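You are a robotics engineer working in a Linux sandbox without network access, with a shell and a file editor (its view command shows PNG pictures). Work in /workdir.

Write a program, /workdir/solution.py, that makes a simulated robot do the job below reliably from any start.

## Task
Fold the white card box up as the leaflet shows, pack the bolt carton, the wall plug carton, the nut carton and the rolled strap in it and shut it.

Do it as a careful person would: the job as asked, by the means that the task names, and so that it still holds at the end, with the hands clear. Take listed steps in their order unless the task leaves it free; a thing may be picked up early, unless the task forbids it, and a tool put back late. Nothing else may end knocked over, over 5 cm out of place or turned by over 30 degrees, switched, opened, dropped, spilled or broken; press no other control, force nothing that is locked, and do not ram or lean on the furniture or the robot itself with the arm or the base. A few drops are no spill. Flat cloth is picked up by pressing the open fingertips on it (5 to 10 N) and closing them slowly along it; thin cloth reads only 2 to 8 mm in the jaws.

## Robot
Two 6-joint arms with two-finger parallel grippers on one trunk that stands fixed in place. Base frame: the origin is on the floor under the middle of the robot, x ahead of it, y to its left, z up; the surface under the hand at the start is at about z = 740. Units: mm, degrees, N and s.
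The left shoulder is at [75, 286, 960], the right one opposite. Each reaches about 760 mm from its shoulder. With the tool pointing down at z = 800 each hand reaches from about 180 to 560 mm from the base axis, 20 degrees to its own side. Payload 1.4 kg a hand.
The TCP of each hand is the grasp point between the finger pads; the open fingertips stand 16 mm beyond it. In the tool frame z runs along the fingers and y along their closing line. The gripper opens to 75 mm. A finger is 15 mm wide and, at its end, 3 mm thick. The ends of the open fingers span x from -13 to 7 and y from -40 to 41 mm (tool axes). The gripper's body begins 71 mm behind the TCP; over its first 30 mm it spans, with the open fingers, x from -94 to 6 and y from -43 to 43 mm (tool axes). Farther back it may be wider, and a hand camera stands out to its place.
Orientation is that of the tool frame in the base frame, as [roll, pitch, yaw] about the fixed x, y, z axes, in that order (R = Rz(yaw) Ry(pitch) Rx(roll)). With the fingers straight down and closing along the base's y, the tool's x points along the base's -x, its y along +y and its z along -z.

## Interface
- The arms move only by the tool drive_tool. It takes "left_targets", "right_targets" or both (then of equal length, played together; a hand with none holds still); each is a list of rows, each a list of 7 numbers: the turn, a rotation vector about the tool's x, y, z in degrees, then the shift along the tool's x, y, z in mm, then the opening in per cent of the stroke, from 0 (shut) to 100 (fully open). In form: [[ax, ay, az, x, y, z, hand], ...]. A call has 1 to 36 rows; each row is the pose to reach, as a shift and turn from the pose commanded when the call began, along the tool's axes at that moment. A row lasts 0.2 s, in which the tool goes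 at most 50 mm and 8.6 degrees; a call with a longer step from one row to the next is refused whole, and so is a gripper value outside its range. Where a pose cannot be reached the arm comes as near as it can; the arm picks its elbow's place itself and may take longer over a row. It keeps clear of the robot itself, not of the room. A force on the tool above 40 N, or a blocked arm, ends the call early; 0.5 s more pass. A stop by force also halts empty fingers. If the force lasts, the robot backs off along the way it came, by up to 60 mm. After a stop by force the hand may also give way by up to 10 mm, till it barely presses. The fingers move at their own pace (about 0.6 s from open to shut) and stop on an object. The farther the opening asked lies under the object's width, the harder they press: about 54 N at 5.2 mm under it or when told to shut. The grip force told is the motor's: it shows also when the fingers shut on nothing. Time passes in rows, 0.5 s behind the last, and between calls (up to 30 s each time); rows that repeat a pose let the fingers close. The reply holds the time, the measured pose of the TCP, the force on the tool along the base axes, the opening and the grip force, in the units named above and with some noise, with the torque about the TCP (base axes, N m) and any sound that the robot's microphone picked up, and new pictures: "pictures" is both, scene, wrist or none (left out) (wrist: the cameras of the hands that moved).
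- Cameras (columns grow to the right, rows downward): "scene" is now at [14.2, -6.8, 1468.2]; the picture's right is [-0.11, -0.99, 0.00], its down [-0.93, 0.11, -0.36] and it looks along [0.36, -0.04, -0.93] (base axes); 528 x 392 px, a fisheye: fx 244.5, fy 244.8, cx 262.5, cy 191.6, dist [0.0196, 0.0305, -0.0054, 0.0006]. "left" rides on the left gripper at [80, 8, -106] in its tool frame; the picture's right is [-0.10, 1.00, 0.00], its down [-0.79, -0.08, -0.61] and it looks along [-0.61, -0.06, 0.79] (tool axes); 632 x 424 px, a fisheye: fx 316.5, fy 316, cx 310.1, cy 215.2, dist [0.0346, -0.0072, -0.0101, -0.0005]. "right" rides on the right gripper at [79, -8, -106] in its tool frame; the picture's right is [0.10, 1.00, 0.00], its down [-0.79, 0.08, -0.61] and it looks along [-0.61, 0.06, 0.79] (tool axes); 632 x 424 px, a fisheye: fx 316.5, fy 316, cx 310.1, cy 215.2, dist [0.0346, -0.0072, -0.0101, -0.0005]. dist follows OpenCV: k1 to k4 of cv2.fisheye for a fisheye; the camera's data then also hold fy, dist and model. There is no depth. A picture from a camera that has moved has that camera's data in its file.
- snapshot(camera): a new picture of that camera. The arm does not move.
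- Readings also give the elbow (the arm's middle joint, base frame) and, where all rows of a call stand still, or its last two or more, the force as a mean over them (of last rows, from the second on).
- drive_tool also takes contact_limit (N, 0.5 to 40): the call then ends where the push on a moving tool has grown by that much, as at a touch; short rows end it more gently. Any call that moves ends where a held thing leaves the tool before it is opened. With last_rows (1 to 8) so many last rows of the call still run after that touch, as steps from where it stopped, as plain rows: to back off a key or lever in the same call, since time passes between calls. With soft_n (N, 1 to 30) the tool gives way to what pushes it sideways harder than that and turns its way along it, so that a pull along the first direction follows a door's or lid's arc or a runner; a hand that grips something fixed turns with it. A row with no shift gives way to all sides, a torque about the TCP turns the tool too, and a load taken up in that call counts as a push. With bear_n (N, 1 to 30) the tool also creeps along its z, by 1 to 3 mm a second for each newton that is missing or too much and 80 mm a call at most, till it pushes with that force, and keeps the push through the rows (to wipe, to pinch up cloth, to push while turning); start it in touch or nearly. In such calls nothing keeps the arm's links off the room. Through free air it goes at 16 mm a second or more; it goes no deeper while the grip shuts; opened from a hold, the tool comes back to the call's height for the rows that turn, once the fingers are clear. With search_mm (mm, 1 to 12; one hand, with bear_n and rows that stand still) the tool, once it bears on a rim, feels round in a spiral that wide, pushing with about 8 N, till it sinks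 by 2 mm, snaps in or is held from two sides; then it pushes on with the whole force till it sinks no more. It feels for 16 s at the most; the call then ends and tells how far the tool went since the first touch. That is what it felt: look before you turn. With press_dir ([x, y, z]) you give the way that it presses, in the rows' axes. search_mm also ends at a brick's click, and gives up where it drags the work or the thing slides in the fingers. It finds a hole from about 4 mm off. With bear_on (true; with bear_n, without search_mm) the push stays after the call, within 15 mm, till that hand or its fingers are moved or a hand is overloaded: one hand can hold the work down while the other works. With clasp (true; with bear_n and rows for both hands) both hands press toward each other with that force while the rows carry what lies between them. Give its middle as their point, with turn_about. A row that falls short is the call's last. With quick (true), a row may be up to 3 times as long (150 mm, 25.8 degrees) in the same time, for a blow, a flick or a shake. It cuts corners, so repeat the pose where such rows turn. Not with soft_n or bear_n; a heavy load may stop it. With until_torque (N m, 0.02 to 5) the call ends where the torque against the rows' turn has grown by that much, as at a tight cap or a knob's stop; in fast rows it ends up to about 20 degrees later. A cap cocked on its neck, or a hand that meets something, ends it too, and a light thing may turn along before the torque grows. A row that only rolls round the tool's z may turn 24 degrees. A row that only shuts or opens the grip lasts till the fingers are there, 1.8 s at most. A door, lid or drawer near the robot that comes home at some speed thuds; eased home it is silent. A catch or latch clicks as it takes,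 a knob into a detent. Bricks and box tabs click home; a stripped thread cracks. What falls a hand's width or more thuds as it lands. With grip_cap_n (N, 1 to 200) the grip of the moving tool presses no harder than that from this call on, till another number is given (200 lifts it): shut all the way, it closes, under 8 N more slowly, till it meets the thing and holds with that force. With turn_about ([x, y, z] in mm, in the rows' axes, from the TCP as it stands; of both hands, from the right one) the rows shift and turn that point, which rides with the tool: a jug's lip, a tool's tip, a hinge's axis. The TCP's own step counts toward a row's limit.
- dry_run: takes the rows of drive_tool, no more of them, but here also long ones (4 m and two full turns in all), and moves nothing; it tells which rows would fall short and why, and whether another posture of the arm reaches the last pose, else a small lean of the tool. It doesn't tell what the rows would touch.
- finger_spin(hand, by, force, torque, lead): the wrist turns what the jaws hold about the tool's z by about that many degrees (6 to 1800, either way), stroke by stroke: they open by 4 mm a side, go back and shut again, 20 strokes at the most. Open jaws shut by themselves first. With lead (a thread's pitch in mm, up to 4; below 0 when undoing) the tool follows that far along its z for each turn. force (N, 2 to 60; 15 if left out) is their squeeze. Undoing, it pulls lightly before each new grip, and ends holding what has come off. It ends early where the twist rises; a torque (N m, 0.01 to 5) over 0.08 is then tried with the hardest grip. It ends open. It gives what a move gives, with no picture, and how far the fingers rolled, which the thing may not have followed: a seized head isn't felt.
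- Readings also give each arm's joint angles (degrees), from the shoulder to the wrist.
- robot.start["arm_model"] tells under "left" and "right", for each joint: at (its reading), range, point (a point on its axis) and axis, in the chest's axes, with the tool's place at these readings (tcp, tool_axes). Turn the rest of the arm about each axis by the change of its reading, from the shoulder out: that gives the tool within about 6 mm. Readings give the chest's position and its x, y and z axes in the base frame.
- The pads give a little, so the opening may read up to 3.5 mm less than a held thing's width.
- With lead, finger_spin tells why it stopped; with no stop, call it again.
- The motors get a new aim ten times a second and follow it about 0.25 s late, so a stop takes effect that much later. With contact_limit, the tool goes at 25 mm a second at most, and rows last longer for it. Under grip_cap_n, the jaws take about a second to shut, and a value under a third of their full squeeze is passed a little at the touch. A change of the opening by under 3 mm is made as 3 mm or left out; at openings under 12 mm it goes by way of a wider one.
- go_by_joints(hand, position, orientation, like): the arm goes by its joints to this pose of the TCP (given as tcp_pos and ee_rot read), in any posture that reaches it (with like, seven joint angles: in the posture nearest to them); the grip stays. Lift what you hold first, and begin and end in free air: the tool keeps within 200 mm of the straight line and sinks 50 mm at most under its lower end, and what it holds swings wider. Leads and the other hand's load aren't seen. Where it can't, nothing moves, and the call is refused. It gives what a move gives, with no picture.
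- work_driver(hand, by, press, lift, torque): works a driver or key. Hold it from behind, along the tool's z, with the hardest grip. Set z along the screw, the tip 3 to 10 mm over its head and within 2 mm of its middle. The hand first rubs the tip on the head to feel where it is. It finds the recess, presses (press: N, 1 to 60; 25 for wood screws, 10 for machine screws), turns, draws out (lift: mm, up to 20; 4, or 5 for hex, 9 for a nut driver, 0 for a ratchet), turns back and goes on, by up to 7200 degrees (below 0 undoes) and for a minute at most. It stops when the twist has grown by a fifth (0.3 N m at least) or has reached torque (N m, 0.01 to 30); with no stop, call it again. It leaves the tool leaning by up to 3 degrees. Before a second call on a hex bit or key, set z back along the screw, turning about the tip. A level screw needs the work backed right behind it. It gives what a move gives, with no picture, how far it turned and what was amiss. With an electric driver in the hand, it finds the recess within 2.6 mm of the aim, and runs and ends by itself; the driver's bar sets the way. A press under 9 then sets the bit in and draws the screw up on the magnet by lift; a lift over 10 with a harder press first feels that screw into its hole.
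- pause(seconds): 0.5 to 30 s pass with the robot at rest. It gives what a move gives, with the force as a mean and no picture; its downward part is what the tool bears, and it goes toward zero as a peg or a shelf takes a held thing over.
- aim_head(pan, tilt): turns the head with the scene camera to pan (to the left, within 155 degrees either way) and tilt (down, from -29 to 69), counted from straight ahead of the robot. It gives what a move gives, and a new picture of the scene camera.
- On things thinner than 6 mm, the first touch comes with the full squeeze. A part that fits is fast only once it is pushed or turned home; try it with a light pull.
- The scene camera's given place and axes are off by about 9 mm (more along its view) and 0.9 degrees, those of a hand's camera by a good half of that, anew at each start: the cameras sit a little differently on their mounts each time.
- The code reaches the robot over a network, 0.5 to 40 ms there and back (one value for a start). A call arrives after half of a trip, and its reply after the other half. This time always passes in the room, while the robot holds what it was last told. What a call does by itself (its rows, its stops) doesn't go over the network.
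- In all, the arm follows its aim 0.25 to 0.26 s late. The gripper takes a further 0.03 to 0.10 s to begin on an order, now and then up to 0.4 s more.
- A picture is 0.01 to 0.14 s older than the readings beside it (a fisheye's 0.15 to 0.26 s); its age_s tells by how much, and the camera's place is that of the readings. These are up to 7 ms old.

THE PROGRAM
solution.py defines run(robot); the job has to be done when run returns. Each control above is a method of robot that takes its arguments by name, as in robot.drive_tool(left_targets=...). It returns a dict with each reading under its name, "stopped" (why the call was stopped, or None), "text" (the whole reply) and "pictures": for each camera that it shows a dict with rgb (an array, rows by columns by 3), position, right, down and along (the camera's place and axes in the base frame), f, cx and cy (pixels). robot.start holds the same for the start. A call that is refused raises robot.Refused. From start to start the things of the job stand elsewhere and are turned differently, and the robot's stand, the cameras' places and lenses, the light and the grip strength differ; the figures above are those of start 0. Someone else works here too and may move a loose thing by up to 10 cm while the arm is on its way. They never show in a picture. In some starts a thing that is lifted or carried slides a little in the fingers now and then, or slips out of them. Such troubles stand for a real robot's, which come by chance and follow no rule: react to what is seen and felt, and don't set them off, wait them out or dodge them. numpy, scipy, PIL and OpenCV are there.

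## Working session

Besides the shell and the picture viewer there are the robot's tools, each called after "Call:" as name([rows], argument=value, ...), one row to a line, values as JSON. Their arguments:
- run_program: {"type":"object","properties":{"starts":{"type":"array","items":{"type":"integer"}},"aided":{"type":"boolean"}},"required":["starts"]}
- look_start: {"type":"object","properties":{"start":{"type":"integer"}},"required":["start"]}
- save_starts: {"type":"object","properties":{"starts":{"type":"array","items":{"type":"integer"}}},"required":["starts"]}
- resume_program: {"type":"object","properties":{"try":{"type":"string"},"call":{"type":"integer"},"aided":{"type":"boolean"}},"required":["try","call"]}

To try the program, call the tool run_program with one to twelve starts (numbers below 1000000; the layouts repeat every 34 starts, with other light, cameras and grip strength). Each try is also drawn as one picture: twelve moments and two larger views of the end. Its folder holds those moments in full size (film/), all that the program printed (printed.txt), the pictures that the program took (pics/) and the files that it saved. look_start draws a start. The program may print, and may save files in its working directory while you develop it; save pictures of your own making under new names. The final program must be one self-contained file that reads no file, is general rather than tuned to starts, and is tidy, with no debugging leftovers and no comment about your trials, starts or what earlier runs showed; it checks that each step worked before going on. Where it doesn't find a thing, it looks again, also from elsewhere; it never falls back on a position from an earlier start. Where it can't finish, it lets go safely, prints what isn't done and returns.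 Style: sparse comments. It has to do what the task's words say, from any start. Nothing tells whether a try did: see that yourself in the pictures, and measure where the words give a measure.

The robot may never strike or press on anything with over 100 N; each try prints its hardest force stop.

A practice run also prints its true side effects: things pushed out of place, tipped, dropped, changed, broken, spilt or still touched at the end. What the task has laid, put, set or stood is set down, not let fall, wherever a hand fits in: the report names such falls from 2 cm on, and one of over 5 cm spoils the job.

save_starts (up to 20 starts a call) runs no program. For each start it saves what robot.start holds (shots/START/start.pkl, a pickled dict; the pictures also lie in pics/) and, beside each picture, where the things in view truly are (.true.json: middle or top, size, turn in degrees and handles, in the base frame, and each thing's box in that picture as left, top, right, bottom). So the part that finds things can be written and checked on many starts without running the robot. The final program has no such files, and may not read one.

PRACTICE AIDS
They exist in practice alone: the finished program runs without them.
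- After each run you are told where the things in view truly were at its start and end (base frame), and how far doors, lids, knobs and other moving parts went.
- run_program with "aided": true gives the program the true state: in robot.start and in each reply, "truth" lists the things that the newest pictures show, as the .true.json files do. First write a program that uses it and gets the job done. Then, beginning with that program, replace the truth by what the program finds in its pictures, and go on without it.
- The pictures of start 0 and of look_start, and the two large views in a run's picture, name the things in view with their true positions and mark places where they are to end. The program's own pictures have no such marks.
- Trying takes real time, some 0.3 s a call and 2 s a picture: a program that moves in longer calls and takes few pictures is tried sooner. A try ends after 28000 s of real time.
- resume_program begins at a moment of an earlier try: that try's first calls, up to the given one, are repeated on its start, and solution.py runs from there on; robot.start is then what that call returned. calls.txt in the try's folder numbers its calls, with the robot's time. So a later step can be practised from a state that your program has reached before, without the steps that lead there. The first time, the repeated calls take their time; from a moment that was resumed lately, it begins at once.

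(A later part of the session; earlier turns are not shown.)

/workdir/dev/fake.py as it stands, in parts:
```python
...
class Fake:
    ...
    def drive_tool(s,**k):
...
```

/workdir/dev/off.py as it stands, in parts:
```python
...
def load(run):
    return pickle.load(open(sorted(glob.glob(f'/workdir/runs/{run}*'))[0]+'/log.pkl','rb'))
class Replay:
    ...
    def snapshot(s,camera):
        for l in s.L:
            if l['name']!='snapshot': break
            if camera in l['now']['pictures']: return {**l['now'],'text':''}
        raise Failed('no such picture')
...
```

View /workdir/pics/m.png

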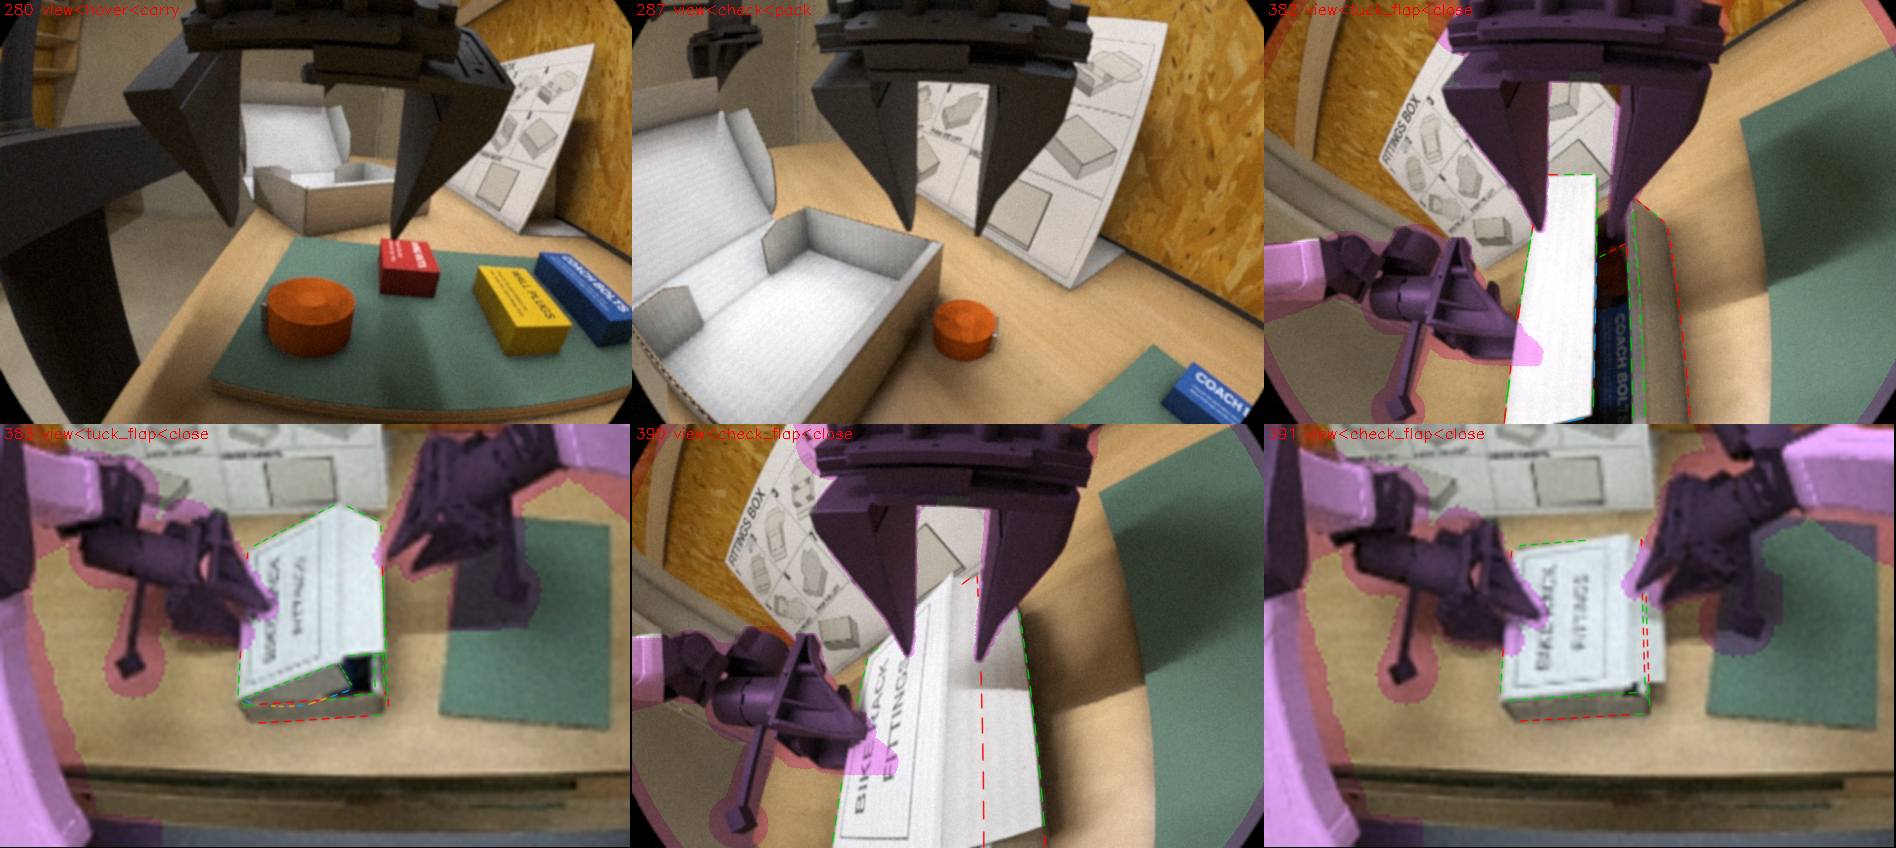

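```bash
cd /workdir; python3 dev/lg.py 080_start70 288 300 r | cut -c1-170; for s in 68 72 73 81 84 100 101; do n=$(grep "tuck_flap<close<shut rs" runs/080_start$s/notes.txt | head -1); echo "$n" | cut -c1-150; n=$(echo "$n" | sed 's/^.\([0-9]*\).*/\1/'); python3 dev/lg.py 080_start$s $((n+2)) $((n+3)) lr | cut -c30-200; done; python3 dev/pv.py 080_start70 290r 295r 296r 300r
```

```text
288 drive travel<hover<carry r: at[51 -111 58] err[-4 2 -4] F[-4 -1 2] gap 74.9
289 go_by anchor<travel<hover r: at[52 -114 59] err[-3 -1 -4] F[-3 -0 1] gap 74.9
290 snaps view<hover<carry right top=87 wall=90 inner=92 fs=89 ns=89 flap=57 fw=85 fbe=88 nbe=88
291 drive carry<pack r: at[59 -117 10] err[2 0 2] F[-2 -2 5] gap 74.9
292 drive grip<carry<pack r: at[59 -117 9] err[1 0 1] F[-3 -2 2] gap 49.3
293 drive ferry<carry<pack r: at[60 -116 85] err[2 0 1] F[-1 0 -2] gap 49.3
294 drive ferry<carry<pack r: at[63 -24 84] err[-0 0 -0] F[-5 -2 0] gap 49.3
295 snaps view<carry<pack right top=86 inner=94 wall=90 fs=89 fbe=87 ns=89 back=30 fw=85 nbe=88 flap=57
296 snaps view<carry<pack scene top=86 inner=94 wall=90 fs=89 fbe=87 ns=89 back=30 fw=85 nbe=88 flap=57 lid=27
297 drive lower<carry<pack r: at[68 -23 15] err[5 1 3] F[-5 -1 8] gap 49.3
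298 drive grip<carry<pack r: at[66 -22 8] err[3 1 -3] F[-4 -0 1] gap 60.5
299 drive lift<carry<pack r: at[64 -21 96] err[1 3 -0] F[5 1 -1] gap 60.5
300 snaps view<check<pack right fs=89 top=86 inner=94 wall=90 fbe=87 back=30 fw=85 nbe=88 ns=89 lid=26 flap=57 nw=85
[366] tuck_flap<close<shut rs q 34 0.62 [415 173   6   0] err [-2.   7.3  1.2 -0. ] back=93(90) lid=56(58) flap=61(58)
t l: at[-3 58 47] err[-1 2 -7] F[1 3 1] gap 61.9 r: at[-5 -48 62] err[-6 1 -1] F[-0 -4 4] gap 31.5
t l: at[-4 57 37] err[-2 2 -4] F[1 4 6] gap 62.1 r: at[-5 -48 62] err[-6 2 -2] F[-4 -7 3] gap 31.3
[365] tuck_flap<close<shut rs q 30 0.59 [410 174   6   0] err [11.8  1.4 -0.2  0. ] back=91(90) lid=57(57)
t l: at[-3 58 49] err[-2 2 -5] F[-0 2 2] gap 61.8 r: at[-6 -48 62] err[-6 1 -1] F[0 -6 4] gap 31.2
t l: at[-4 58 38] err[-2 2 -3] F[-0 4 7] gap 62.1 r: at[-5 -48 63] err[-6 2 -1] F[-0 -3 2] gap 31.2
[394] tuck_flap<close<shut rs q 39 0.71 [412 169   6   0] err [-1.   0.8  0.1  0. ] top=88(83) back=90(90) lid=56(56) flap=59(58)
t l: at[-3 59 49] err[-2 2 -5] F[-0 1 2] gap 62.1 r: at[-3 -48 62] err[-4 2 -1] F[-1 -5 4] gap 31.4
t l: at[-3 59 36] err[-2 3 -4] F[0 3 5] gap 62.1 r: at[-3 -47 63] err[-4 2 -0] F[-1 -4 4] gap 31.0
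[375] tuck_flap<close<shut rs q 30 0.56 [410 170   6   0] err [-0.7 -0.   0.3  0. ] back=90(90) lid=58(56) flap=59(58)
t l: at[-3 60 48] err[-1 2 -5] F[-1 1 2] gap 61.9 r: at[-4 -48 63] err[-5 1 -0] F[-1 -5 4] gap 31.3
t l: at[-4 60 36] err[-3 2 -4] F[-2 4 6] gap 62.3 r: at[-4 -47 63] err[-5 2 -1] F[0 -4 4] gap 31.3
[405] tuck_flap<close<shut rs q 33 0.61 [430 171   5   0] err [5.3 2.9 0.4 0. ] back=92(90) lid=54(55) flap=61(59)
t l: at[-3 58 48] err[-1 2 -5] F[-1 2 2] gap 62.1 r: at[-3 -47 63] err[-4 2 -1] F[1 -3 4] gap 31.5
t l: at[-4 57 36] err[-3 2 -4] F[-0 5 6] gap 62.3 r: at[-3 -47 63] err[-3 2 -0] F[1 -3 3] gap 31.5
[392] tuck_flap<close<shut rs q 35 0.63 [410 172   6   0] err [2.6 8.5 0.8 0. ] back=91(90) lid=58(58)
t l: at[-1 59 47] err[-1 2 -7] F[-0 2 2] gap 63.2 r: at[-3 -47 63] err[-4 2 -0] F[-2 -6 5] gap 30.8
t l: at[-3 59 36] err[-2 2 -4] F[-1 5 8] gap 62.8 r: at[-3 -47 63] err[-4 2 -1] F[-3 -6 4] gap 30.8
[399] tuck_flap<close<shut rs q 37 0.65 [410 173   6   0] err [ 7.5 -9.3 -2.  -0. ] back=93(90) lid=57(59) flap=63(58)
t l: at[-3 58 48] err[-3 2 -6] F[-1 4 2] gap 62.3 r: at[-4 -49 62] err[-5 -0 -1] F[-1 -5 4] gap 31.5
t l: at[-3 57 37] err[-3 2 -4] F[-0 5 7] gap 62.3 r: at[-4 -48 62] err[-5 1 -2] F[0 -4 3] gap 31.1
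```

View /workdir/pics/m.png

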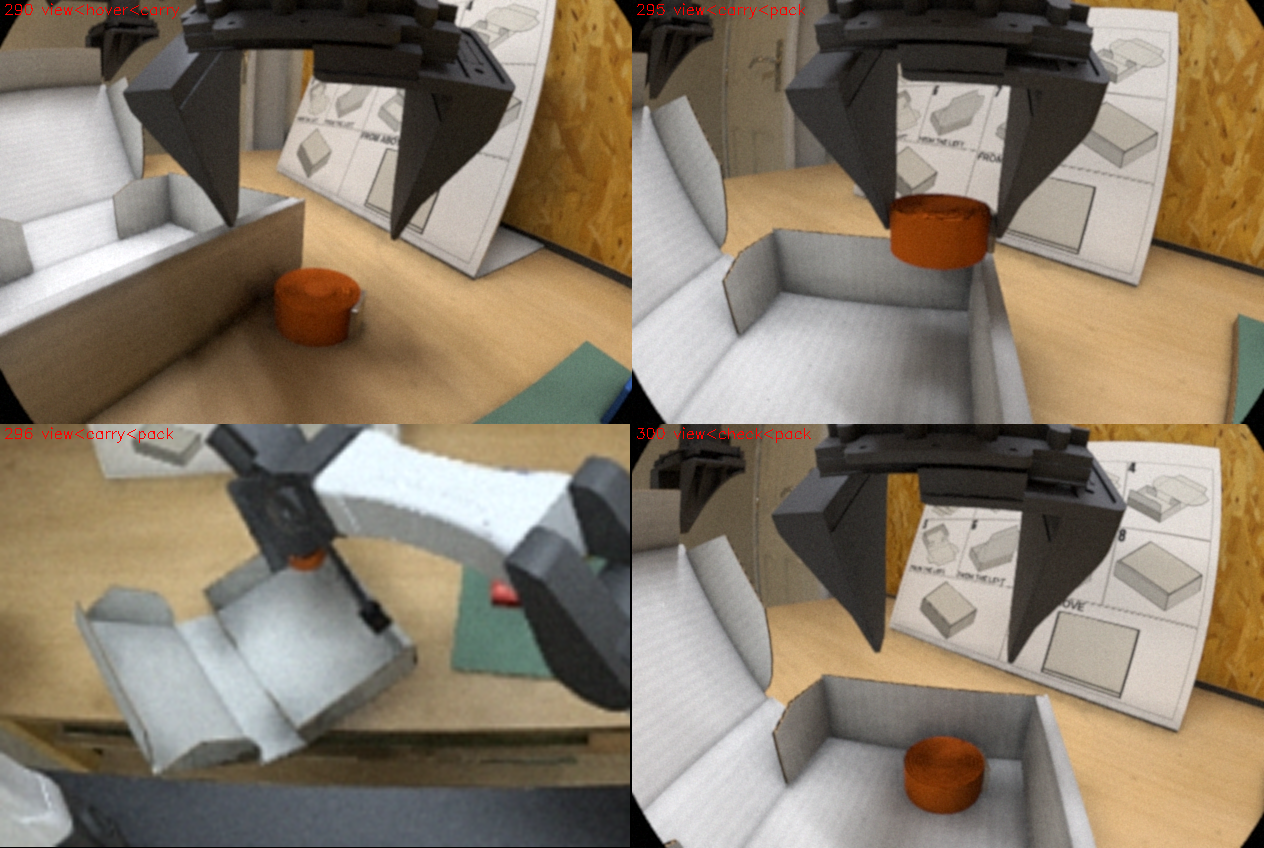

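```bash
cd /workdir; cat > /tmp/g.py <<'EOF'
import glob,pickle,numpy as np
for d in sorted(glob.glob('/workdir/runs/07[78]*')+glob.glob('/workdir/runs/080*')):
    L,K=pickle.load(open(d+'/log.pkl','rb')); out=[]
    for i,l in enumerate(L):
        if l['at'].startswith('grip<carry') and l['opening']['right']<16 or l['at'].startswith('grip<carry') and L[i+1]['at'].startswith(('ferry','carry')) and 'right_opening' in L[i+1]['now'] and L[i+1]['now']['right_grasp_force']>10:
            out.append('/'.join('%.1f'%x['now']['right_opening'] for x in L[i:i+6] if 'right_opening' in x['now'] and x['now']['right_grasp_force']>10)+'(%.0f)'%L[i]['now']['right_grasp_force'])
    print(d[14:],*[o for o in dict.fromkeys(out) if o[:2] in('46','47','48','49','50','51')])
EOF
python3 /tmp/g.py; cat > /tmp/x.py <<'EOF'
def run(robot):
    for k in range(3):
        r = robot.pause(seconds=5); print(k, r['right_opening'], r['right_grasp_force'])
    r = robot.snapshot(camera='right')
    for k in range(6):
        r = robot.drive_tool(right_targets=[[0, 0, 0, 0, (-1) ** k * 8 * i, 0, 20] for i in range(1, 16)]); print(k, r['right_opening'], r['stopped'])
EOF
cp /tmp/x.py solution.py
```

```text
077_start1 49.1/49.1/49.1/49.1(51)
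077_start10 49.9/49.9/49.9/49.9(52)
077_start27
077_start8
078_start37
078_start43
078_start46
078_start54
078_start55
078_start58 48.6/48.6/48.6/48.6(60)
078_start60
078_start64 48.4/48.4/48.4/48.4(57)
080_start100
080_start101
080_start68
080_start70 47.2/47.2(51) 49.3/49.3/49.3/49.3(52)
080_start72
080_start73 49.3/49.3/49.3/49.3/49.3(55)
080_start81
080_start84
```

Call:
resume_program(try="080_start70", call=283, aided=true)

```text
start 70: the program ran to its end; ended at 662 s after 10 calls; force stops 0; side effects: rolled strap was let fall 5 cm into its place; picture: runs/081_start70/film.png
truly, at the start (base frame, mm): white card box middle [378.0, 232.0, 741.0], turned 1.0 degrees; bolt carton middle [556.0, -107.0, 763.0], turned -96.0 degrees; white card box inside top [378.0, 233.0, 743.0], turned 1.0 degrees; wall plug carton middle [481.0, -119.0, 763.0], turned -96.0 degrees; nut carton middle [415.0, -61.0, 763.0], turned -96.0 degrees; rolled strap middle [346.0, -128.0, 763.0], turned -96.0 degrees; wax tin middle [370.0, -265.0, 761.0], turned -90.0 degrees; fittings board middle [451.0, -95.0, 746.0], turned -96.0 degrees; white card box left front ear middle [251.0, 127.0, 741.0], turned to -0.0 degrees (shut 90.0, open 0.0); white card box front wall middle [379.0, 128.0, 741.0], turned to -0.0 degrees (shut 90.0, open 0.0); white card box wall top middle [380.0, 99.0, 741.0], turned to -0.0 degrees (shut 90.0, open 0.0); wax pad middle [330.0, -338.0, 750.0], turned -90.0 degrees; white card box left side middle [250.0, 230.0, 741.0], turned to -0.0 degrees (shut 90.0, open 0.0); white card box inner wall middle [380.0, 69.0, 741.0], turned to -0.0 degrees (shut 90.0, open 0.0); white card box left back ear middle [248.0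, 332.0, 741.0], turned to 0.0 degrees (shut 90.0, open 0.0); wax tin lid middle [370.0, -410.0, 746.0], turned -90.0 degrees
truly, at the end (base frame, mm): white card box middle [371.0, 158.0, 741.0], turned 35.0 degrees; bolt carton middle [556.0, -107.0, 763.0], turned -96.0 degrees; white card box inside top [370.0, 160.0, 743.0], turned 35.0 degrees; wall plug carton middle [481.0, -119.0, 763.0], turned -96.0 degrees; nut carton middle [415.0, -61.0, 763.0], turned -96.0 degrees; rolled strap middle [295.0, -86.0, 758.0], turned 36.0 degrees; fittings board middle [451.0, -95.0, 746.0], turned -96.0 degrees; wax tin middle [370.0, -265.0, 761.0], turned -90.0 degrees; white card box lid flap middle [260.0, 318.0, 906.0], turned to 57.2 degrees (shut 90.0, open 0.0); white card box right lid wing middle [368.0, 337.0, 841.0], turned to 85.0 degrees (shut 90.0, open 0.0); white card box left front ear middle [354.0, 57.0, 768.0], turned to 89.6 degrees (shut 90.0, open 0.0); wax pad middle [330.0, -338.0, 750.0], turned -90.0 degrees; white card box lid middle [278.0, 292.0, 827.0], turned to 26.1 degrees (shut 90.0, open 0.0); white card box wall top middle [413.0, 98.0, 795.0], turned to 87.2 degrees (shut 90.0, open 0.0); white card box front wall middle [415.0, 95.0, 768.0], turned to 89.5 degrees (shut 90.0, open 0.0); white card box inner wall middle [411.0, 101.0, 769.0], turned to 92.0 degrees (shut 90.0, open 0.0)
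truly, parts that move: white card box left front ear turns from 90 (shut) to 0 (open) degrees: -0 at the start, -6.3 to 151.6 on the way, 89.6 at the end; white card box front wall turns from 90 (shut) to 0 (open) degrees: -0 at the start, -3.8 to 90.4 on the way, 89.5 at the end; white card box wall top turns from 90 (shut) to 0 (open) degrees: -0 at the start, -0.2 to 96.9 on the way, 87.2 at the end; white card box left side turns from 90 (shut) to 0 (open) degrees: -0 at the start, -0 to 137.7 on the way, 89.1 at the end; white card box inner wall turns from 90 (shut) to 0 (open) degrees: -0 at the start, -0 to 110.2 on the way, 92 at the end; white card box left back ear turns from 90 (shut) to 0 (open) degrees: 0 at the start, -6.3 to 152.5 on the way, 88.4 at the end; white card box left lid wing turns from 90 (shut) to 0 (open) degrees: 0 at the start, 0 to 146.6 on the way, 85 at the end; white card box lid flap turns from 90 (shut) to 0 (open) degrees: 0 at the start, -11.8 to 101.6 on the way, 57.2 at the end
0 47.2 50.9
1 47.2 50.8
2 47.2 50.7
0 47.2 None
1 45.8 None
2 15.0 stopped in row 8 (right hand): the held thing left the tool; the commanded pose is now the measured one
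3 15.0 None
4 15.0 None
5 15.0 None
```

```bash
cd /workdir && wc -l src/*.py && cat src/a_base.py src/b_model.py
```

```text
  150 src/a_base.py
  131 src/b_model.py
  175 src/c_arm.py
  401 src/d_sight.py
  210 src/e_job.py
  857 src/f_steps.py
 1924 total
import contextlib
import itertools
import re

import numpy as np
import cv2
from scipy.ndimage import grey_dilation, map_coordinates
from scipy.spatial.distance import cdist
from scipy.spatial.transform import Rotation as Rot

HANDS = ('left', 'right')
DOWN = np.diag([-1.0, 1.0, -1.0])
ACROSS, ALONG, UP = np.eye(3)


class Failed(Exception):
    """A step could not be done."""


class Stopped(Failed):
    """A move ended early."""


def unit(v):
    v = np.asarray(v, float)
    return v / np.linalg.norm(v)


def rot(v):
    """Rotation matrix of a rotation vector in degrees."""
    return cv2.Rodrigues(np.radians(np.asarray(v, float)))[0]


def rotvec(R):
    return Rot.from_matrix(R[:3, :3]).as_rotvec(degrees=True)


def rx(a):
    return rot([a, 0, 0])


def rz(a):
    return rot([0, 0, a])


def pose(p=(0, 0, 0), R=np.eye(3)):
    T = np.eye(4)
    T[:3, :3], T[:3, 3] = R, p
    return T


def inv(T):
    return pose(-T[:3, :3].T @ T[:3, 3], T[:3, :3].T)


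def apply(T, p):
    return np.asarray(p, float) @ T[:3, :3].T + T[:3, 3]


def turn(point, axis, angle):
    R = rot(np.asarray(axis, float) * angle)
    return pose(point - R @ point, R)


def blend(A, B, t):
    return pose(A[:3, 3] + t * (B[:3, 3] - A[:3, 3]), A[:3, :3] @ rot(t * rotvec(A[:3, :3].T @ B[:3, :3])))


def yaw_of(T):
    return azimuth(T[:, 0])


def azimuth(v):
    return np.degrees(np.arctan2(v[1], v[0]))


def read_pose(r, h):
    return pose(r[h + '_tcp_pos'], Rot.from_euler('xyz', r[h + '_ee_rot'], degrees=True).as_matrix())


class Chain:
    """Kinematics of one arm in the base frame."""

    def __init__(self, start, h):
        m = start['arm_model'][h]
        k = [i for i, r in enumerate(m['range']) if r[1] > r[0]]
        self.k = k
        chest = np.round(np.array(start['chest position']) / 10) * 10
        self.at = np.array(m['at'])[k]
        self.lo, self.hi = np.array(m['range'])[k].T
        self.point = np.array(m['point'])[k] + chest
        self.axis = np.array([unit(a) for a in np.array(m['axis'])[k]])
        self.tool = pose(m['tcp'] + chest, Rot.from_matrix(np.array(m['tool_axes']).T).as_matrix())

    def fk(self, q):
        T, pts, axes = np.eye(4), [], []
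        for p, a, d in zip(self.point, self.axis, q - self.at):
            pts.append(apply(T, p))
            axes.append(T[:3, :3] @ a)
            T = T @ turn(p, a, d)
        return T @ self.tool, np.array(pts), np.array(axes)

    def ik(self, goal, q, steps=40):
        q = np.array(q, float)
        for _ in range(steps):
            T, pts, axes = self.fk(q)
            e = np.r_[goal[:3, 3] - T[:3, 3], 3 * rotvec(goal[:3, :3] @ T[:3, :3].T)]
            if np.abs(e).max() < 0.05:
                break
            J = np.vstack([np.radians(np.cross(axes, T[:3, 3] - pts)).T, 3 * axes.T])
            dq = np.linalg.solve(J.T @ J + 0.01 * np.eye(6), J.T @ e)
            q = np.clip(q + dq * min(1, 25 / np.abs(dq).max()), self.lo, self.hi)
        return q, np.linalg.norm(e)


class Camera:
    """Fisheye camera; T is its pose in whatever frame the points are given in."""

    def __init__(self, pic):
        self.rgb = pic.get('rgb')
        self.f = np.array([pic['f'], pic.get('fy', pic['f'])])
        self.c = np.array([pic['cx'], pic['cy']])
        self.k = np.array(pic.get('dist', [0, 0, 0, 0]), float)
        R = np.array([pic['right'], pic['down'], pic['along']], float).T
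        self.T = pose(pic['position'], Rot.from_matrix(R).as_matrix())

    def warp(self, t):
        t2 = t * t
        return t * (1 + t2 * (self.k[0] + t2 * (self.k[1] + t2 * (self.k[2] + t2 * self.k[3]))))

    def pixel(self, q):
        r = np.hypot(q[..., 0], q[..., 1]) + 1e-9
        t = np.minimum(np.arctan2(r, q[..., 2]), 1.5)
        return q[..., :2] * (self.warp(t) / r)[..., None] * self.f + self.c

    def project(self, p, T=None):
        return self.pixel(apply(inv(self.T if T is None else T), p))

    def ray(self, uv):
        d = (np.asarray(uv, float) - self.c) / self.f
        td = np.linalg.norm(d, axis=-1) + 1e-9
        t = td.copy()
        for _ in range(8):
            t = t * td / self.warp(t)
        return np.concatenate([d * (np.sin(t) / td)[..., None], np.cos(t)[..., None]], -1)

    def on_plane(self, uv, z, T=None):
        T = self.T if T is None else T
        d = self.ray(uv) @ T[:3, :3].T
        return T[:3, 3] + d * ((z - T[2, 3]) / d[..., 2])[..., None]


# The blank, in its own frame: origin under the middle of the floor, x across, y toward the lid.
CARD = 3.0


def mirrored(half):
    return half + [(-x, y) for x, y in half[::-1]]


def make_panels():
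    """name: (parent, point on the crease, crease axis, outline)"""
    p = {'floor': (None, (0, 0), (1, 0), mirrored([(101.5, -76.5), (101.5, 76.5)])),
         'wall': ('floor', (0, -76.6), (-1, 0), mirrored([(98, -129.6), (98, -76.6)])),
         'top': ('wall', (0, -129.6), (-1, 0), mirrored([(98, -136.3), (98, -129.6)])),
         'inner': ('top', (0, -136.3), (-1, 0), mirrored([(40, -187.5), (41, -190), (73, -190), (74, -187.5),
                                                          (96, -187.5), (98, -136.3)])),
         'back': ('floor', (0, 76.6), (1, 0), mirrored([(98, 76.6), (98, 129.9)])),
         'lid': ('back', (0, 129.9), (1, 0), mirrored([(97, 129.9), (97, 273)])),
         'flap': ('lid', (0, 273), (1, 0), mirrored([(93, 273), (81, 318)]))}
    for s, end in ((-1, 'near'), (1, 'far')):
        def shape(points, t=1):
            points = [(s * x, t * y) for x, y in points]
            return points[::s * t]
        p[end + ' side'] = ('floor', (s * 101.5, 0), (0, -s),
                            shape([(101.5, -74), (154.5, -74), (154.5, 74), (101.5, 74)]))
        for t, which in ((-1, 'front'), (1, 'back')):
            p[f'{end} {which} ear'] = (end + ' side', (0, t * 73.2), (t, 0),
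                                       shape([(104, 73.2), (153, 73.2), (153, 113), (143, 132), (104, 132)], t))
        p[end + ' wing'] = ('lid', (s * 97, 0), (0, -s),
                            shape([(97, 135), (110, 139), (122, 150), (133, 166), (142, 186), (142, 249), (97, 266)]))
    return {k: (parent, np.r_[at, CARD / 2], np.r_[axis, 0.0], np.array(outline, float))
            for k, (parent, at, axis, outline) in p.items()}


PANELS = make_panels()


def unfold(frame, angles):
    """Pose of each panel: it takes points of the flat blank to where they now are."""
    poses = {}
    for name, (parent, at, axis, _) in PANELS.items():
        poses[name] = frame if parent is None else poses[parent] @ turn(at, axis, angles.get(name, 0))
    return poses


def outline_distance(outline, p):
    """Distance of plane points from a polygon, negative inside."""
    a, d = outline, np.roll(outline, -1, 0) - outline
    w = p[:, None] - a
    t = np.clip((w * d).sum(2) / (d * d).sum(1), 0, 1)
    gap = np.linalg.norm(w - t[..., None] * d, axis=2).min(1)
    spans = (w[..., 1] >= 0) != (w[..., 1] >= d[:, 1])
    beyond = (w[..., 0] * d[:, 1] - w[..., 1] * d[:, 0]) * d[:, 1] < 0
    return np.where((spans & beyond).sum(1) % 2, -gap, gap)


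def beads(capsules):
    """Rows of x, y, z, radius along capsules."""
    return np.vstack([np.c_[np.linspace(a, b, n), np.linspace(*np.broadcast_to(r, 2), n)]
                      for a, b, r in capsules for n in [int(np.linalg.norm(np.subtract(b, a)) / np.min(r) / 0.8) + 2]])


def hand_beads(opening):
    parts = [((x, -32, z), (x, 32, z), 12) for x in (-84, -64, -44, -24, -5) for z in (-82, -93)]
    parts += [((-44, 0, -110), (-44, 0, -150), 31), ((-10, 0, -112), (75, 0, -122), 11), ((88, -6, -118), (88, 6, -118), 20)]
    for s in (-1, 1):
        for z, back in ((14, -5), (8, -10), (1, -15), (-7, -20), (-16, -25), (-26, -32), (-37, -42), (-48, -55), (-60, -80)):
            r = 1.5 + 0.125 * (16 - z)
            y = s * (opening / 2 + r)
            parts.append(((7 - r, y, z), (back + r, y, z), r))
    return beads(parts)


def arm_beads(chain, q, opening):
    """Spheres that fill the arm and the hand, in the base frame."""
    T, p, axis = chain.fk(q)
    along = rot(13.7 * axis[2]) @ unit(p[3] - p[2])
    knee = p[3] - 195 * along
    arm = beads([(p[0], p[1], 45), (p[1], p[2], 34), (p[2], knee, 46), (knee, p[3], 28), (p[2], p[3], 28),
                 (p[3] - 6 * axis[3], p[3] + 6 * axis[3], 35), (p[3], p[4], 30), (p[4] - 45 * axis[4], p[4] + 35 * axis[4], 35)])
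    hand = hand_beads(opening)
    return np.vstack([arm, np.c_[apply(T, hand[:, :3]), hand[:, 3]]])


def bead_gap(a, b):
    return (cdist(a[:, :3], b[:, :3]) - a[:, 3:] - b[:, 3]).min()


def plate_gap(balls):
    """Clearance from the plate that carries the arms."""
    b = balls[balls[:, 3] < 40]
    return (np.hypot(np.maximum(b[:, 0] - 160, 0), np.maximum(b[:, 2] - 860, 0)) - b[:, 3]).min()


def block_gap(balls, blocks):
    """Least clearance from things on the bench, each given by its outline and its top."""
    return min([(np.hypot(np.maximum(outline_distance(outline, balls[:, :2]), 0), np.maximum(balls[:, 2] - top, 0))
                 - balls[:, 3]).min() for outline, top in blocks], default=999)


def card_gaps(balls, poses):
    """Least clearance between the spheres and each panel."""
    gaps = {}
    for name, T in poses.items():
        p = apply(inv(T), balls[:, :3])
        side = np.maximum(outline_distance(PANELS[name][3], p[:, :2]), 0)
        gaps[name] = (np.hypot(side, np.maximum(np.abs(p[:, 2] - CARD / 2) - CARD / 2, 0)) - balls[:, 3]).min()
    return gaps


def touching(poses, name, point, R, opening=0, tip=(0, 0, 16)):
    """Tool pose with the tip at a panel's point, backed off its outer face until the hand just touches it."""
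    hand, out = hand_beads(opening), -poses[name][:3, 2]
    T = pose(apply(poses[name], point) + 70 * out - R @ tip, R)
    for _ in range(12):
        T[:3, 3] -= out * card_gaps(np.c_[apply(T, hand[:, :3]), hand[:, 3]], {name: poses[name]})[name]
    return T


def rectangle(length, width):
    return np.array([(1, -1, 0), (1, 1, 0), (-1, 1, 0), (-1, -1, 0)]) * [length / 2, width / 2, 0]


ITEM_HEIGHT, BOARD_HEIGHT = 22, 12
BOARD = rectangle(190, 280)
# name: (outline, width in the jaws, place on the box's floor)
ITEMS = {'bolt carton': (rectangle(112, 36), 36, (-28, -26)),
         'wall plug carton': (rectangle(75, 40), 40, (-52, 30)),
         'nut carton': (rectangle(55, 40), 40, (22, 30)),
         'rolled strap': (np.array([rz(a) @ [24, 0, 0] for a in range(0, 360, 20)]), 48, (60, -24))}
```

```bash
cd /workdir && cat src/c_arm.py src/e_job.py
```

```text
TIP = np.array([0.0, 0.0, 16.0])
STROKE = 75.0
SOFT = np.array([0.19, 0.19, 0.19, 2.3, 3.0, 5.7])  # give of the motors, degrees per N m
FLEX = np.array([0.1, 0.08, 0.05, 0.6, 0.6, 0.8])  # give beyond the motors, which no reading shows
DRAG = np.array([0.1, 0.38, 0.33, 0.5, 0.5, 0.4])  # lag from friction, degrees
PLAY = np.array([0.11, 0.08, 0.03, 0.1, 0.1, 0.12])


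def aim(lean, heading, camera):
    """Tool axes: leaning from straight down toward heading, with the camera's side toward the azimuth `camera`."""
    return rot(rz(heading) @ [0, -lean, 0]) @ rz(camera - 180) @ DOWN


def place(p, R, point=TIP):
    """Tool pose that puts its `point` at p."""
    return pose(np.asarray(p, float) - R @ point, R)


class Arm:
    """One arm. Poses given to it are true ones; `zero` holds the errors of its joint readings."""

    def __init__(self, job, h):
        self.job, self.h = job, h
        self.chain = Chain(job.now, h)
        self.zero = np.zeros(6)
        self.opening = min(STROKE, job.now[h + '_opening'])
        self.point, self.adrift, self.recovering = TIP, False, False
        self.resync()
        self.seen_at = self.aimed

    def resync(self):
        self.cmd, self.push, self.drag = read_pose(self.job.now, self.h), np.zeros(3), np.zeros(6)
        self.aimed = self.joints

    def set_zero(self, zero):
        self.aimed, self.zero = self.aimed + zero - self.zero, zero

    @property
    def other(self):
        return self.job.arms[self.h == 'left']

    @property
    def busy(self):
        return self.push.any() or self.gap > self.opening + 2

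    @property
    def readings(self):
        return np.array(self.job.now[self.h + '_joint angles'])[self.chain.k]

    @property
    def joints(self):
        return self.readings + self.sag(self.readings, self.push, self.point)[0]

    @property
    def tool(self):
        return self.chain.fk(self.joints)[0]

    @property
    def goal(self):
        return self.chain.fk(self.aimed)[0]

    @property
    def force(self):
        return np.array(self.job.now[self.h + '_wrist_force'])

    @property
    def gap(self):
        return self.job.now[self.h + '_opening']

    def beads(self):
        return arm_beads(self.chain, self.joints, self.gap)

    def sag(self, q, push, point):
        """How far the joints lie from their readings, and the torque that the push takes."""
        T, pts, axes = self.chain.fk(q)
        weight = np.cross(axes, apply(T, [-20, 0, -110]) - pts)[:, 2] * -0.008
        torque = np.cross(axes, apply(T, point) - pts) @ push / 1000
        return self.zero + FLEX * (weight - torque) - PLAY * self.drag / DRAG, torque

    def solve(self, T):
        """Joint angles for a pose, or None."""
        x, y = T[:2, 3] - self.chain.point[0, :2]
        swing = np.degrees(np.arctan2(y, x)) * np.sign(self.chain.axis[0, 2])
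        for roll in (0, 80, -80):
            q, miss = self.chain.ik(T, [swing, 40, 90, 40, 90, roll], 60)
            if miss < 0.5:
                return q

    def rows(self, path, openings, forces, point, step):
        """Commands that lead through the poses, allowing for the joints' give and friction."""
        rows, q, drag = [], self.aimed, self.drag
        was = self.goal, self.opening, self.push
        for now in zip(path, openings, forces):
            D = inv(was[0]) @ now[0]
            n = int(max(np.linalg.norm(D[:3, 3]) / step, np.linalg.norm(rotvec(D)) / 7)) + 1
            for t in np.arange(1, n + 1) / n:
                T, gap, F = blend(was[0], now[0], t), was[1] + t * (now[1] - was[1]), was[2] + t * (now[2] - was[2])
                before, (q, miss) = q, self.chain.ik(T, q)
                if miss > 6:
                    self.drag = drag
                    raise Failed(f'the {self.h} arm cannot reach {T[:3, 3].round()}')
                self.drag = np.clip(self.drag + 4 * (q - before), -DRAG, DRAG)
                sag, torque = self.sag(q, F, point)
                command = np.clip(q - sag + SOFT * torque + self.drag, self.chain.lo, self.chain.hi)
                rows.append((self.chain.fk(command)[0], gap))
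            was = now
        self.aimed = q
        return rows

    def move(self, path, opening=None, force=(0, 0, 0), point=TIP, step=35, still=0, **limits):
        """Drives through the poses, leaning on the joints so as to push with `force` at `point` there."""
        path = path if isinstance(path, list) else [path]
        if np.ndim(opening) == 0 and opening is not None:
            self.opening = opening
        openings = np.broadcast_to(self.opening if opening is None else opening, len(path))
        forces = np.broadcast_to(np.asarray(force, float), (len(path), 3))
        rows = self.rows(path, openings, forces, point, step)
        self.push, self.point = forces[-1], point
        self.send(rows + rows[-1:] * still, **limits)

    def play(self, plan, **options):
        """Moves through rows of pose, opening and force."""
        poses, openings, forces = zip(*plan)
        self.move(list(poses), openings, forces, **{'step': 14, **options})

    def grip(self, opening, still=3):
        self.move(self.goal, opening, self.push, self.point, still=still)

    def lift(self, height):
        """Eases off and rises."""
        self.move([self.goal, pose(height * UP) @ self.goal], point=self.point, step=25, still=1)

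    def send(self, rows, **limits):
        """Plays commanded poses. A stop lets both arms go slack, so the other one is set to work again."""
        while rows:
            part, last = [], self.cmd
            for G, gap in rows:
                D = inv(last) @ G
                n = int(max(np.linalg.norm(D[:3, 3]) / 48, np.linalg.norm(rotvec(D)) / 8.3)) + 1
                part += [(blend(last, G, (i + 1) / n), gap) for i in range(n)]
                last = G
            part, rows = part[:36], part[36:]
            targets = [[*rotvec(E), *E[:3, 3], float(np.clip(100 * gap / STROKE, 0, 100))]
                       for G, gap in part for E in [inv(self.cmd) @ G]]
            reply = self.job.call('drive_tool', **{self.h + '_targets': targets}, **limits)
            self.cmd, self.opening = part[-1]
            if reply['stopped'] or 'out of reach' in reply['text']:
                self.cmd, self.adrift = read_pose(reply, self.h), True
            if reply['stopped']:
                other = self.other
                held, other.cmd, other.adrift = other.cmd, read_pose(reply, other.h), True
                if other.busy and not self.recovering:
                    other.recovering = True
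                    try:
                        other.send([(held, other.opening)] * 2)
                    finally:
                        other.recovering = False
                row = re.search(r'row (\d+)', reply['stopped'])
                if self.job.carried or 'held thing' not in reply['stopped'] or not row:
                    self.resync()
                    raise Stopped(f"the {self.h} arm was {reply['stopped']}")
                rows = part[int(row[1]) - 1:] + rows

    def anchor(self):
        """After a stop the commanded pose is only roughly known; this sets it anew."""
        if self.adrift:
            self.adrift = False
            angles = Rot.from_matrix(self.cmd[:3, :3]).as_euler('xyz', degrees=True)
            try:
                self.job.call('go_by_joints', hand=self.h, position=self.cmd[:3, 3].tolist(), orientation=angles.tolist(),
                              like=list(self.job.now[self.h + '_joint angles']))
            except self.job.robot.Refused:
                self.adrift = True


PARKED = np.array([-45, 15, 100, 60, 90, 0.0])


def between(q0, q1, step=7):
    return list(np.linspace(q0, q1, int(np.abs(q1 - q0).max() / step) + 2)[1:])


def solid(outline, height):
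    return [np.vstack([outline, outline + height * UP])]


class Job:
    """The robot, and what it knows of the box and the bench."""

    def __init__(self, robot):
        self.robot, self.now = robot, dict(robot.start)
        self.belief = Belief()
        self.arms = self.left, self.right = Arm(self, 'left'), Arm(self, 'right')
        self.white, self.items, self.unpacked = {}, {}, list(ITEMS)
        self.edge = self.board = self.grasp = self.carried = None
        self.clicks = self.stops = 0

    def call(self, control, **arguments):
        reply = dict(getattr(self.robot, control)(**arguments))
        self.clicks += str(reply.get('heard')).count('click')
        stops = int(re.match(r'\d+', str(reply.get('stops so far', self.stops)))[0])
        if stops > self.stops:
            self.stops, reply['stopped'] = stops, reply.get('stopped') or 'stopped by force'
        self.now.update(reply)
        return reply

    def wait(self, seconds):
        self.call('pause', seconds=seconds)

    @property
    def frame(self):
        return self.belief.frame

    @property
    def angles(self):
        return self.belief.angles

    def at(self, p, R, point=TIP):
        """Tool pose from a place and axes in the box's frame."""
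        return self.frame @ place(p, R, point)

    def along(self, v):
        return self.frame[:3, :3] @ v

    # Seeing

    def drift(self, arm, q):
        """The slack in an arm's joints is new after a long move."""
        keep = np.exp(-np.abs(q - arm.seen_at).max() / 30 - 0.05)
        self.belief.loosen(arm.h + ' slack', SLACK * np.sqrt(1 - keep ** 2), keep)
        arm.seen_at = q
        self.trim()

    def trim(self):
        for arm in self.arms:
            arm.set_zero(self.belief[arm.h + ' zero'] + self.belief[arm.h + ' slack'])

    def view(self, camera):
        arm = self.arms[HANDS.index(camera)] if camera in HANDS else None
        view = View(self.call('snapshot', camera=camera)['pictures'][camera], arm)
        if arm:
            self.drift(arm, arm.aimed)
        self.belief.aim_view(view)
        view.mask(np.vstack([a.beads() + [0, 0, 0, 4 * (a is not arm)] for a in self.arms]))
        view.white = self.white.setdefault(camera, view.whitest())
        return view

    def search(self, belief, view, reach, yaws):
        """Sets the box where its outline matches the white in the picture."""
        shape = [apply(T, np.c_[PANELS[name][3], np.full(len(PANELS[name][3]), CARD)])
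                 for name, T in unfold(turn(PIVOT, ACROSS, belief['tilt']), belief.angles).items()]
        _, T = view.find('card', shape, belief.footing[:3, 3], reach, 6, yaws, 24)
        belief.reset('box', [*T[:2, 3], yaw_of(T)], [9, 9, 2.5])

    def fit(self, prior, views, cases):
        """Best fit over the ranges of the unknown angles: support, share of the edges seen, and the belief."""
        best = None
        for case in cases:
            for values in itertools.product(*[np.linspace(a, b, int((b - a + 14) / 15) + 1) for a, b in case.values()]):
                belief = prior.copy()
                for (name, (a, b)), value in zip(case.items(), values):
                    belief.reset(name, value, 6 if b > a else 2)
                trial = *belief.fit(views), belief
                best = trial if best is None or trial[0] > best[0] else best
        return best

    def look(self, *cameras, stray=1.0, unknown={}, loose={}):
        """Takes pictures and brings the belief up to date. `unknown` gives a range for each crease that may
        lie anywhere in it, or a list of such cases; `loose` a spread for those that may have shifted a little."""
        views = [self.view(camera) for camera in cameras]
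        cases = unknown if isinstance(unknown, list) else [unknown]
        self.belief.loosen('box', [stray, stray, stray / 2.5])
        for name, spread in loose.items():
            self.belief.loosen(name, spread)
        support, share, belief = self.fit(self.belief, views, cases)
        was, leeway = self.belief['box'][:2], 25 + 3 * self.belief.spread('box')[0]
        if share < 0.5 and (self.carried or not any(arm.busy for arm in self.arms)):
            if 'scene' not in cameras:
                views.append(self.view('scene'))
                support, share, belief = self.fit(self.belief, views, cases)
            moved = self.belief.copy()
            for name in cases[0]:
                moved[name] = belief[name]
            self.search(moved, next(v for v in views if not v.arm), 150, moved['box'][2] + np.arange(-48, 49, 6))
            trial = self.fit(moved, views, cases)
            if trial[0] > support + 5:
                support, share, belief = trial
        if share > 0.25 or unknown:
            self.belief = belief
        for view in views:
            self.belief.aim_view(view)
        self.trim()
        if np.linalg.norm(self.belief['box'][:2] - was) > leeway:
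            raise Failed('the box has been moved')

    def spot(self, name, view, at, reach):
        """Looks for an item in a picture, and notes it if it is there."""
        outline, bench = ITEMS[name][0], self.belief['bench']
        yaws = np.arange(0, 180, 9) if len(outline) == 4 else [0]
        cell = 2 if view.arm else 3.5
        at = [*at[:2], min(at[2], bench + BOARD_HEIGHT)]
        score, T = view.find(name, solid(outline, ITEM_HEIGHT), at, reach, cell, yaws, 9)
        if score < 0.5:
            return False
        grid = np.c_[np.mgrid[-80:81:5, -50:51:5].reshape(2, -1).T, np.zeros(33 * 21)]
        around = view.project(apply(T, grid[np.abs(outline_distance(outline[:, :2], grid[:, :2]) - 14) < 9]))
        board, wood = ((sample(view.likeness(ground), around, 0) > 0).sum() for ground in ('board', 'wood'))
        inside = outline_distance(PANELS['floor'][3], apply(inv(self.frame), T[None, :3, 3])[:, :2])[0] < 0
        z = bench + (CARD if inside else BOARD_HEIGHT * (board > 0.7 * wood))
        if abs(z - T[2, 3]) > 1:
            score, T = view.find(name, solid(outline, ITEM_HEIGHT), [*T[:2, 3], z], 40, cell, yaws, 9)
        self.items[name] = T
        return True

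    # Moving

    def blocks(self):
        """Outline and top of what stands on the bench, and of the leaflet behind it."""
        bench, found = self.belief['bench'], []
        if self.board is not None:
            outline = apply(self.board, BOARD)[:, :2]
            found += [(outline, bench + BOARD_HEIGHT),
                      (rectangle(600, 600)[:, :2] + [self.edge + 300, outline[:, 1].min() - 320], bench + 50)]
            found += [(rectangle(200, 900)[:, :2] + [self.edge + 462 + 0.36 * z, outline[:, 1].max() + 480], bench + z + 60)
                      for z in range(0, 300, 60)]
        return found + [(apply(T, ITEMS[name][0])[:, :2], T[2, 3] + ITEM_HEIGHT) for name, T in self.items.items()]

    def clearance(self, arm, q, opening, scene):
        balls, (poses, other, blocks) = arm_beads(arm.chain, q, opening), scene
        return np.array([min(card_gaps(balls, poses).values()), bead_gap(balls, other),
                         min((balls[:, 2] - balls[:, 3]).min() - self.belief['bench'], plate_gap(balls)), block_gap(balls, blocks)])

    def travel(self, arm, T, opening):
        """Takes a hand to a pose through free air, as low as is safe."""
        q1 = arm.solve(T)
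        if q1 is None:
            raise Failed(f'the {arm.h} arm cannot reach {T[:3, 3].round()}')
        self.drift(arm, q1)
        q0, scene = arm.aimed, (unfold(self.frame, self.angles), arm.other.beads(), self.blocks())
        ends = np.minimum(self.clearance(arm, q0, arm.opening, scene), self.clearance(arm, q1, opening, scene))
        need, best = np.minimum(ends - 3, [14, 30, 10, 14]), None
        for height in (0, 45, 80, 120, 170, 230, 290):
            vias = [arm.chain.ik(pose(UP * max(0, self.belief['bench'] + height - apply(G, TIP)[2])) @ G, q)[0]
                    for G, q in ((arm.goal, q0), (T, q1))]
            vias = np.clip(vias, arm.chain.lo + [5, 5, 15, 5, 5, 5], arm.chain.hi - 5)
            legs = between(q0, vias[0], 3), between(*vias), between(vias[1], q1, 3)
            gaps = [arm.opening] * len(legs[0]) + list(np.linspace(arm.opening, opening, len(legs[1]))) + [opening] * len(legs[2])
            way = sum(legs, [])
            short = min((self.clearance(arm, q, gap, scene) - need).min() for q, gap in zip(way, gaps))
            if best is None or short > best[0]:
                best = short, way, gaps
            if short >= 0:
                break
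        arm.move([arm.chain.fk(q)[0] for q in best[1][:-1]] + [T], best[2], step=45, still=2)
        arm.anchor()

    def approach(self, arm, target, opening, *cameras, **sight):
        """Travels to the pose that target() gives and looks from there, again if that shifts the pose."""
        for _ in range(3):
            T = target()
            self.travel(arm, T, opening)
            self.look(arm.h, *cameras, **sight)
            if np.linalg.norm(target()[:3, 3] - T[:3, 3]) < 12:
                return

    def park(self, arm):
        self.travel(arm, arm.chain.fk(PARKED)[0], 36)

    def back_off(self, arm):
        arm.aimed, self.carried = arm.joints, None
        arm.move(arm.goal, arm.gap + 14 if 1 < arm.gap < 60 else None, point=arm.point, still=3)
        arm.move(pose(15 * UP) @ arm.goal @ pose([0, 0, -25]), still=1)

    def insist(self, what, arm, act, check, tries=4):
        """Acts until the check passes."""
        for attempt in range(tries):
            try:
                act(attempt)
            except Stopped:
                self.back_off(arm)
            if check():
                return
        raise Failed(what)
```

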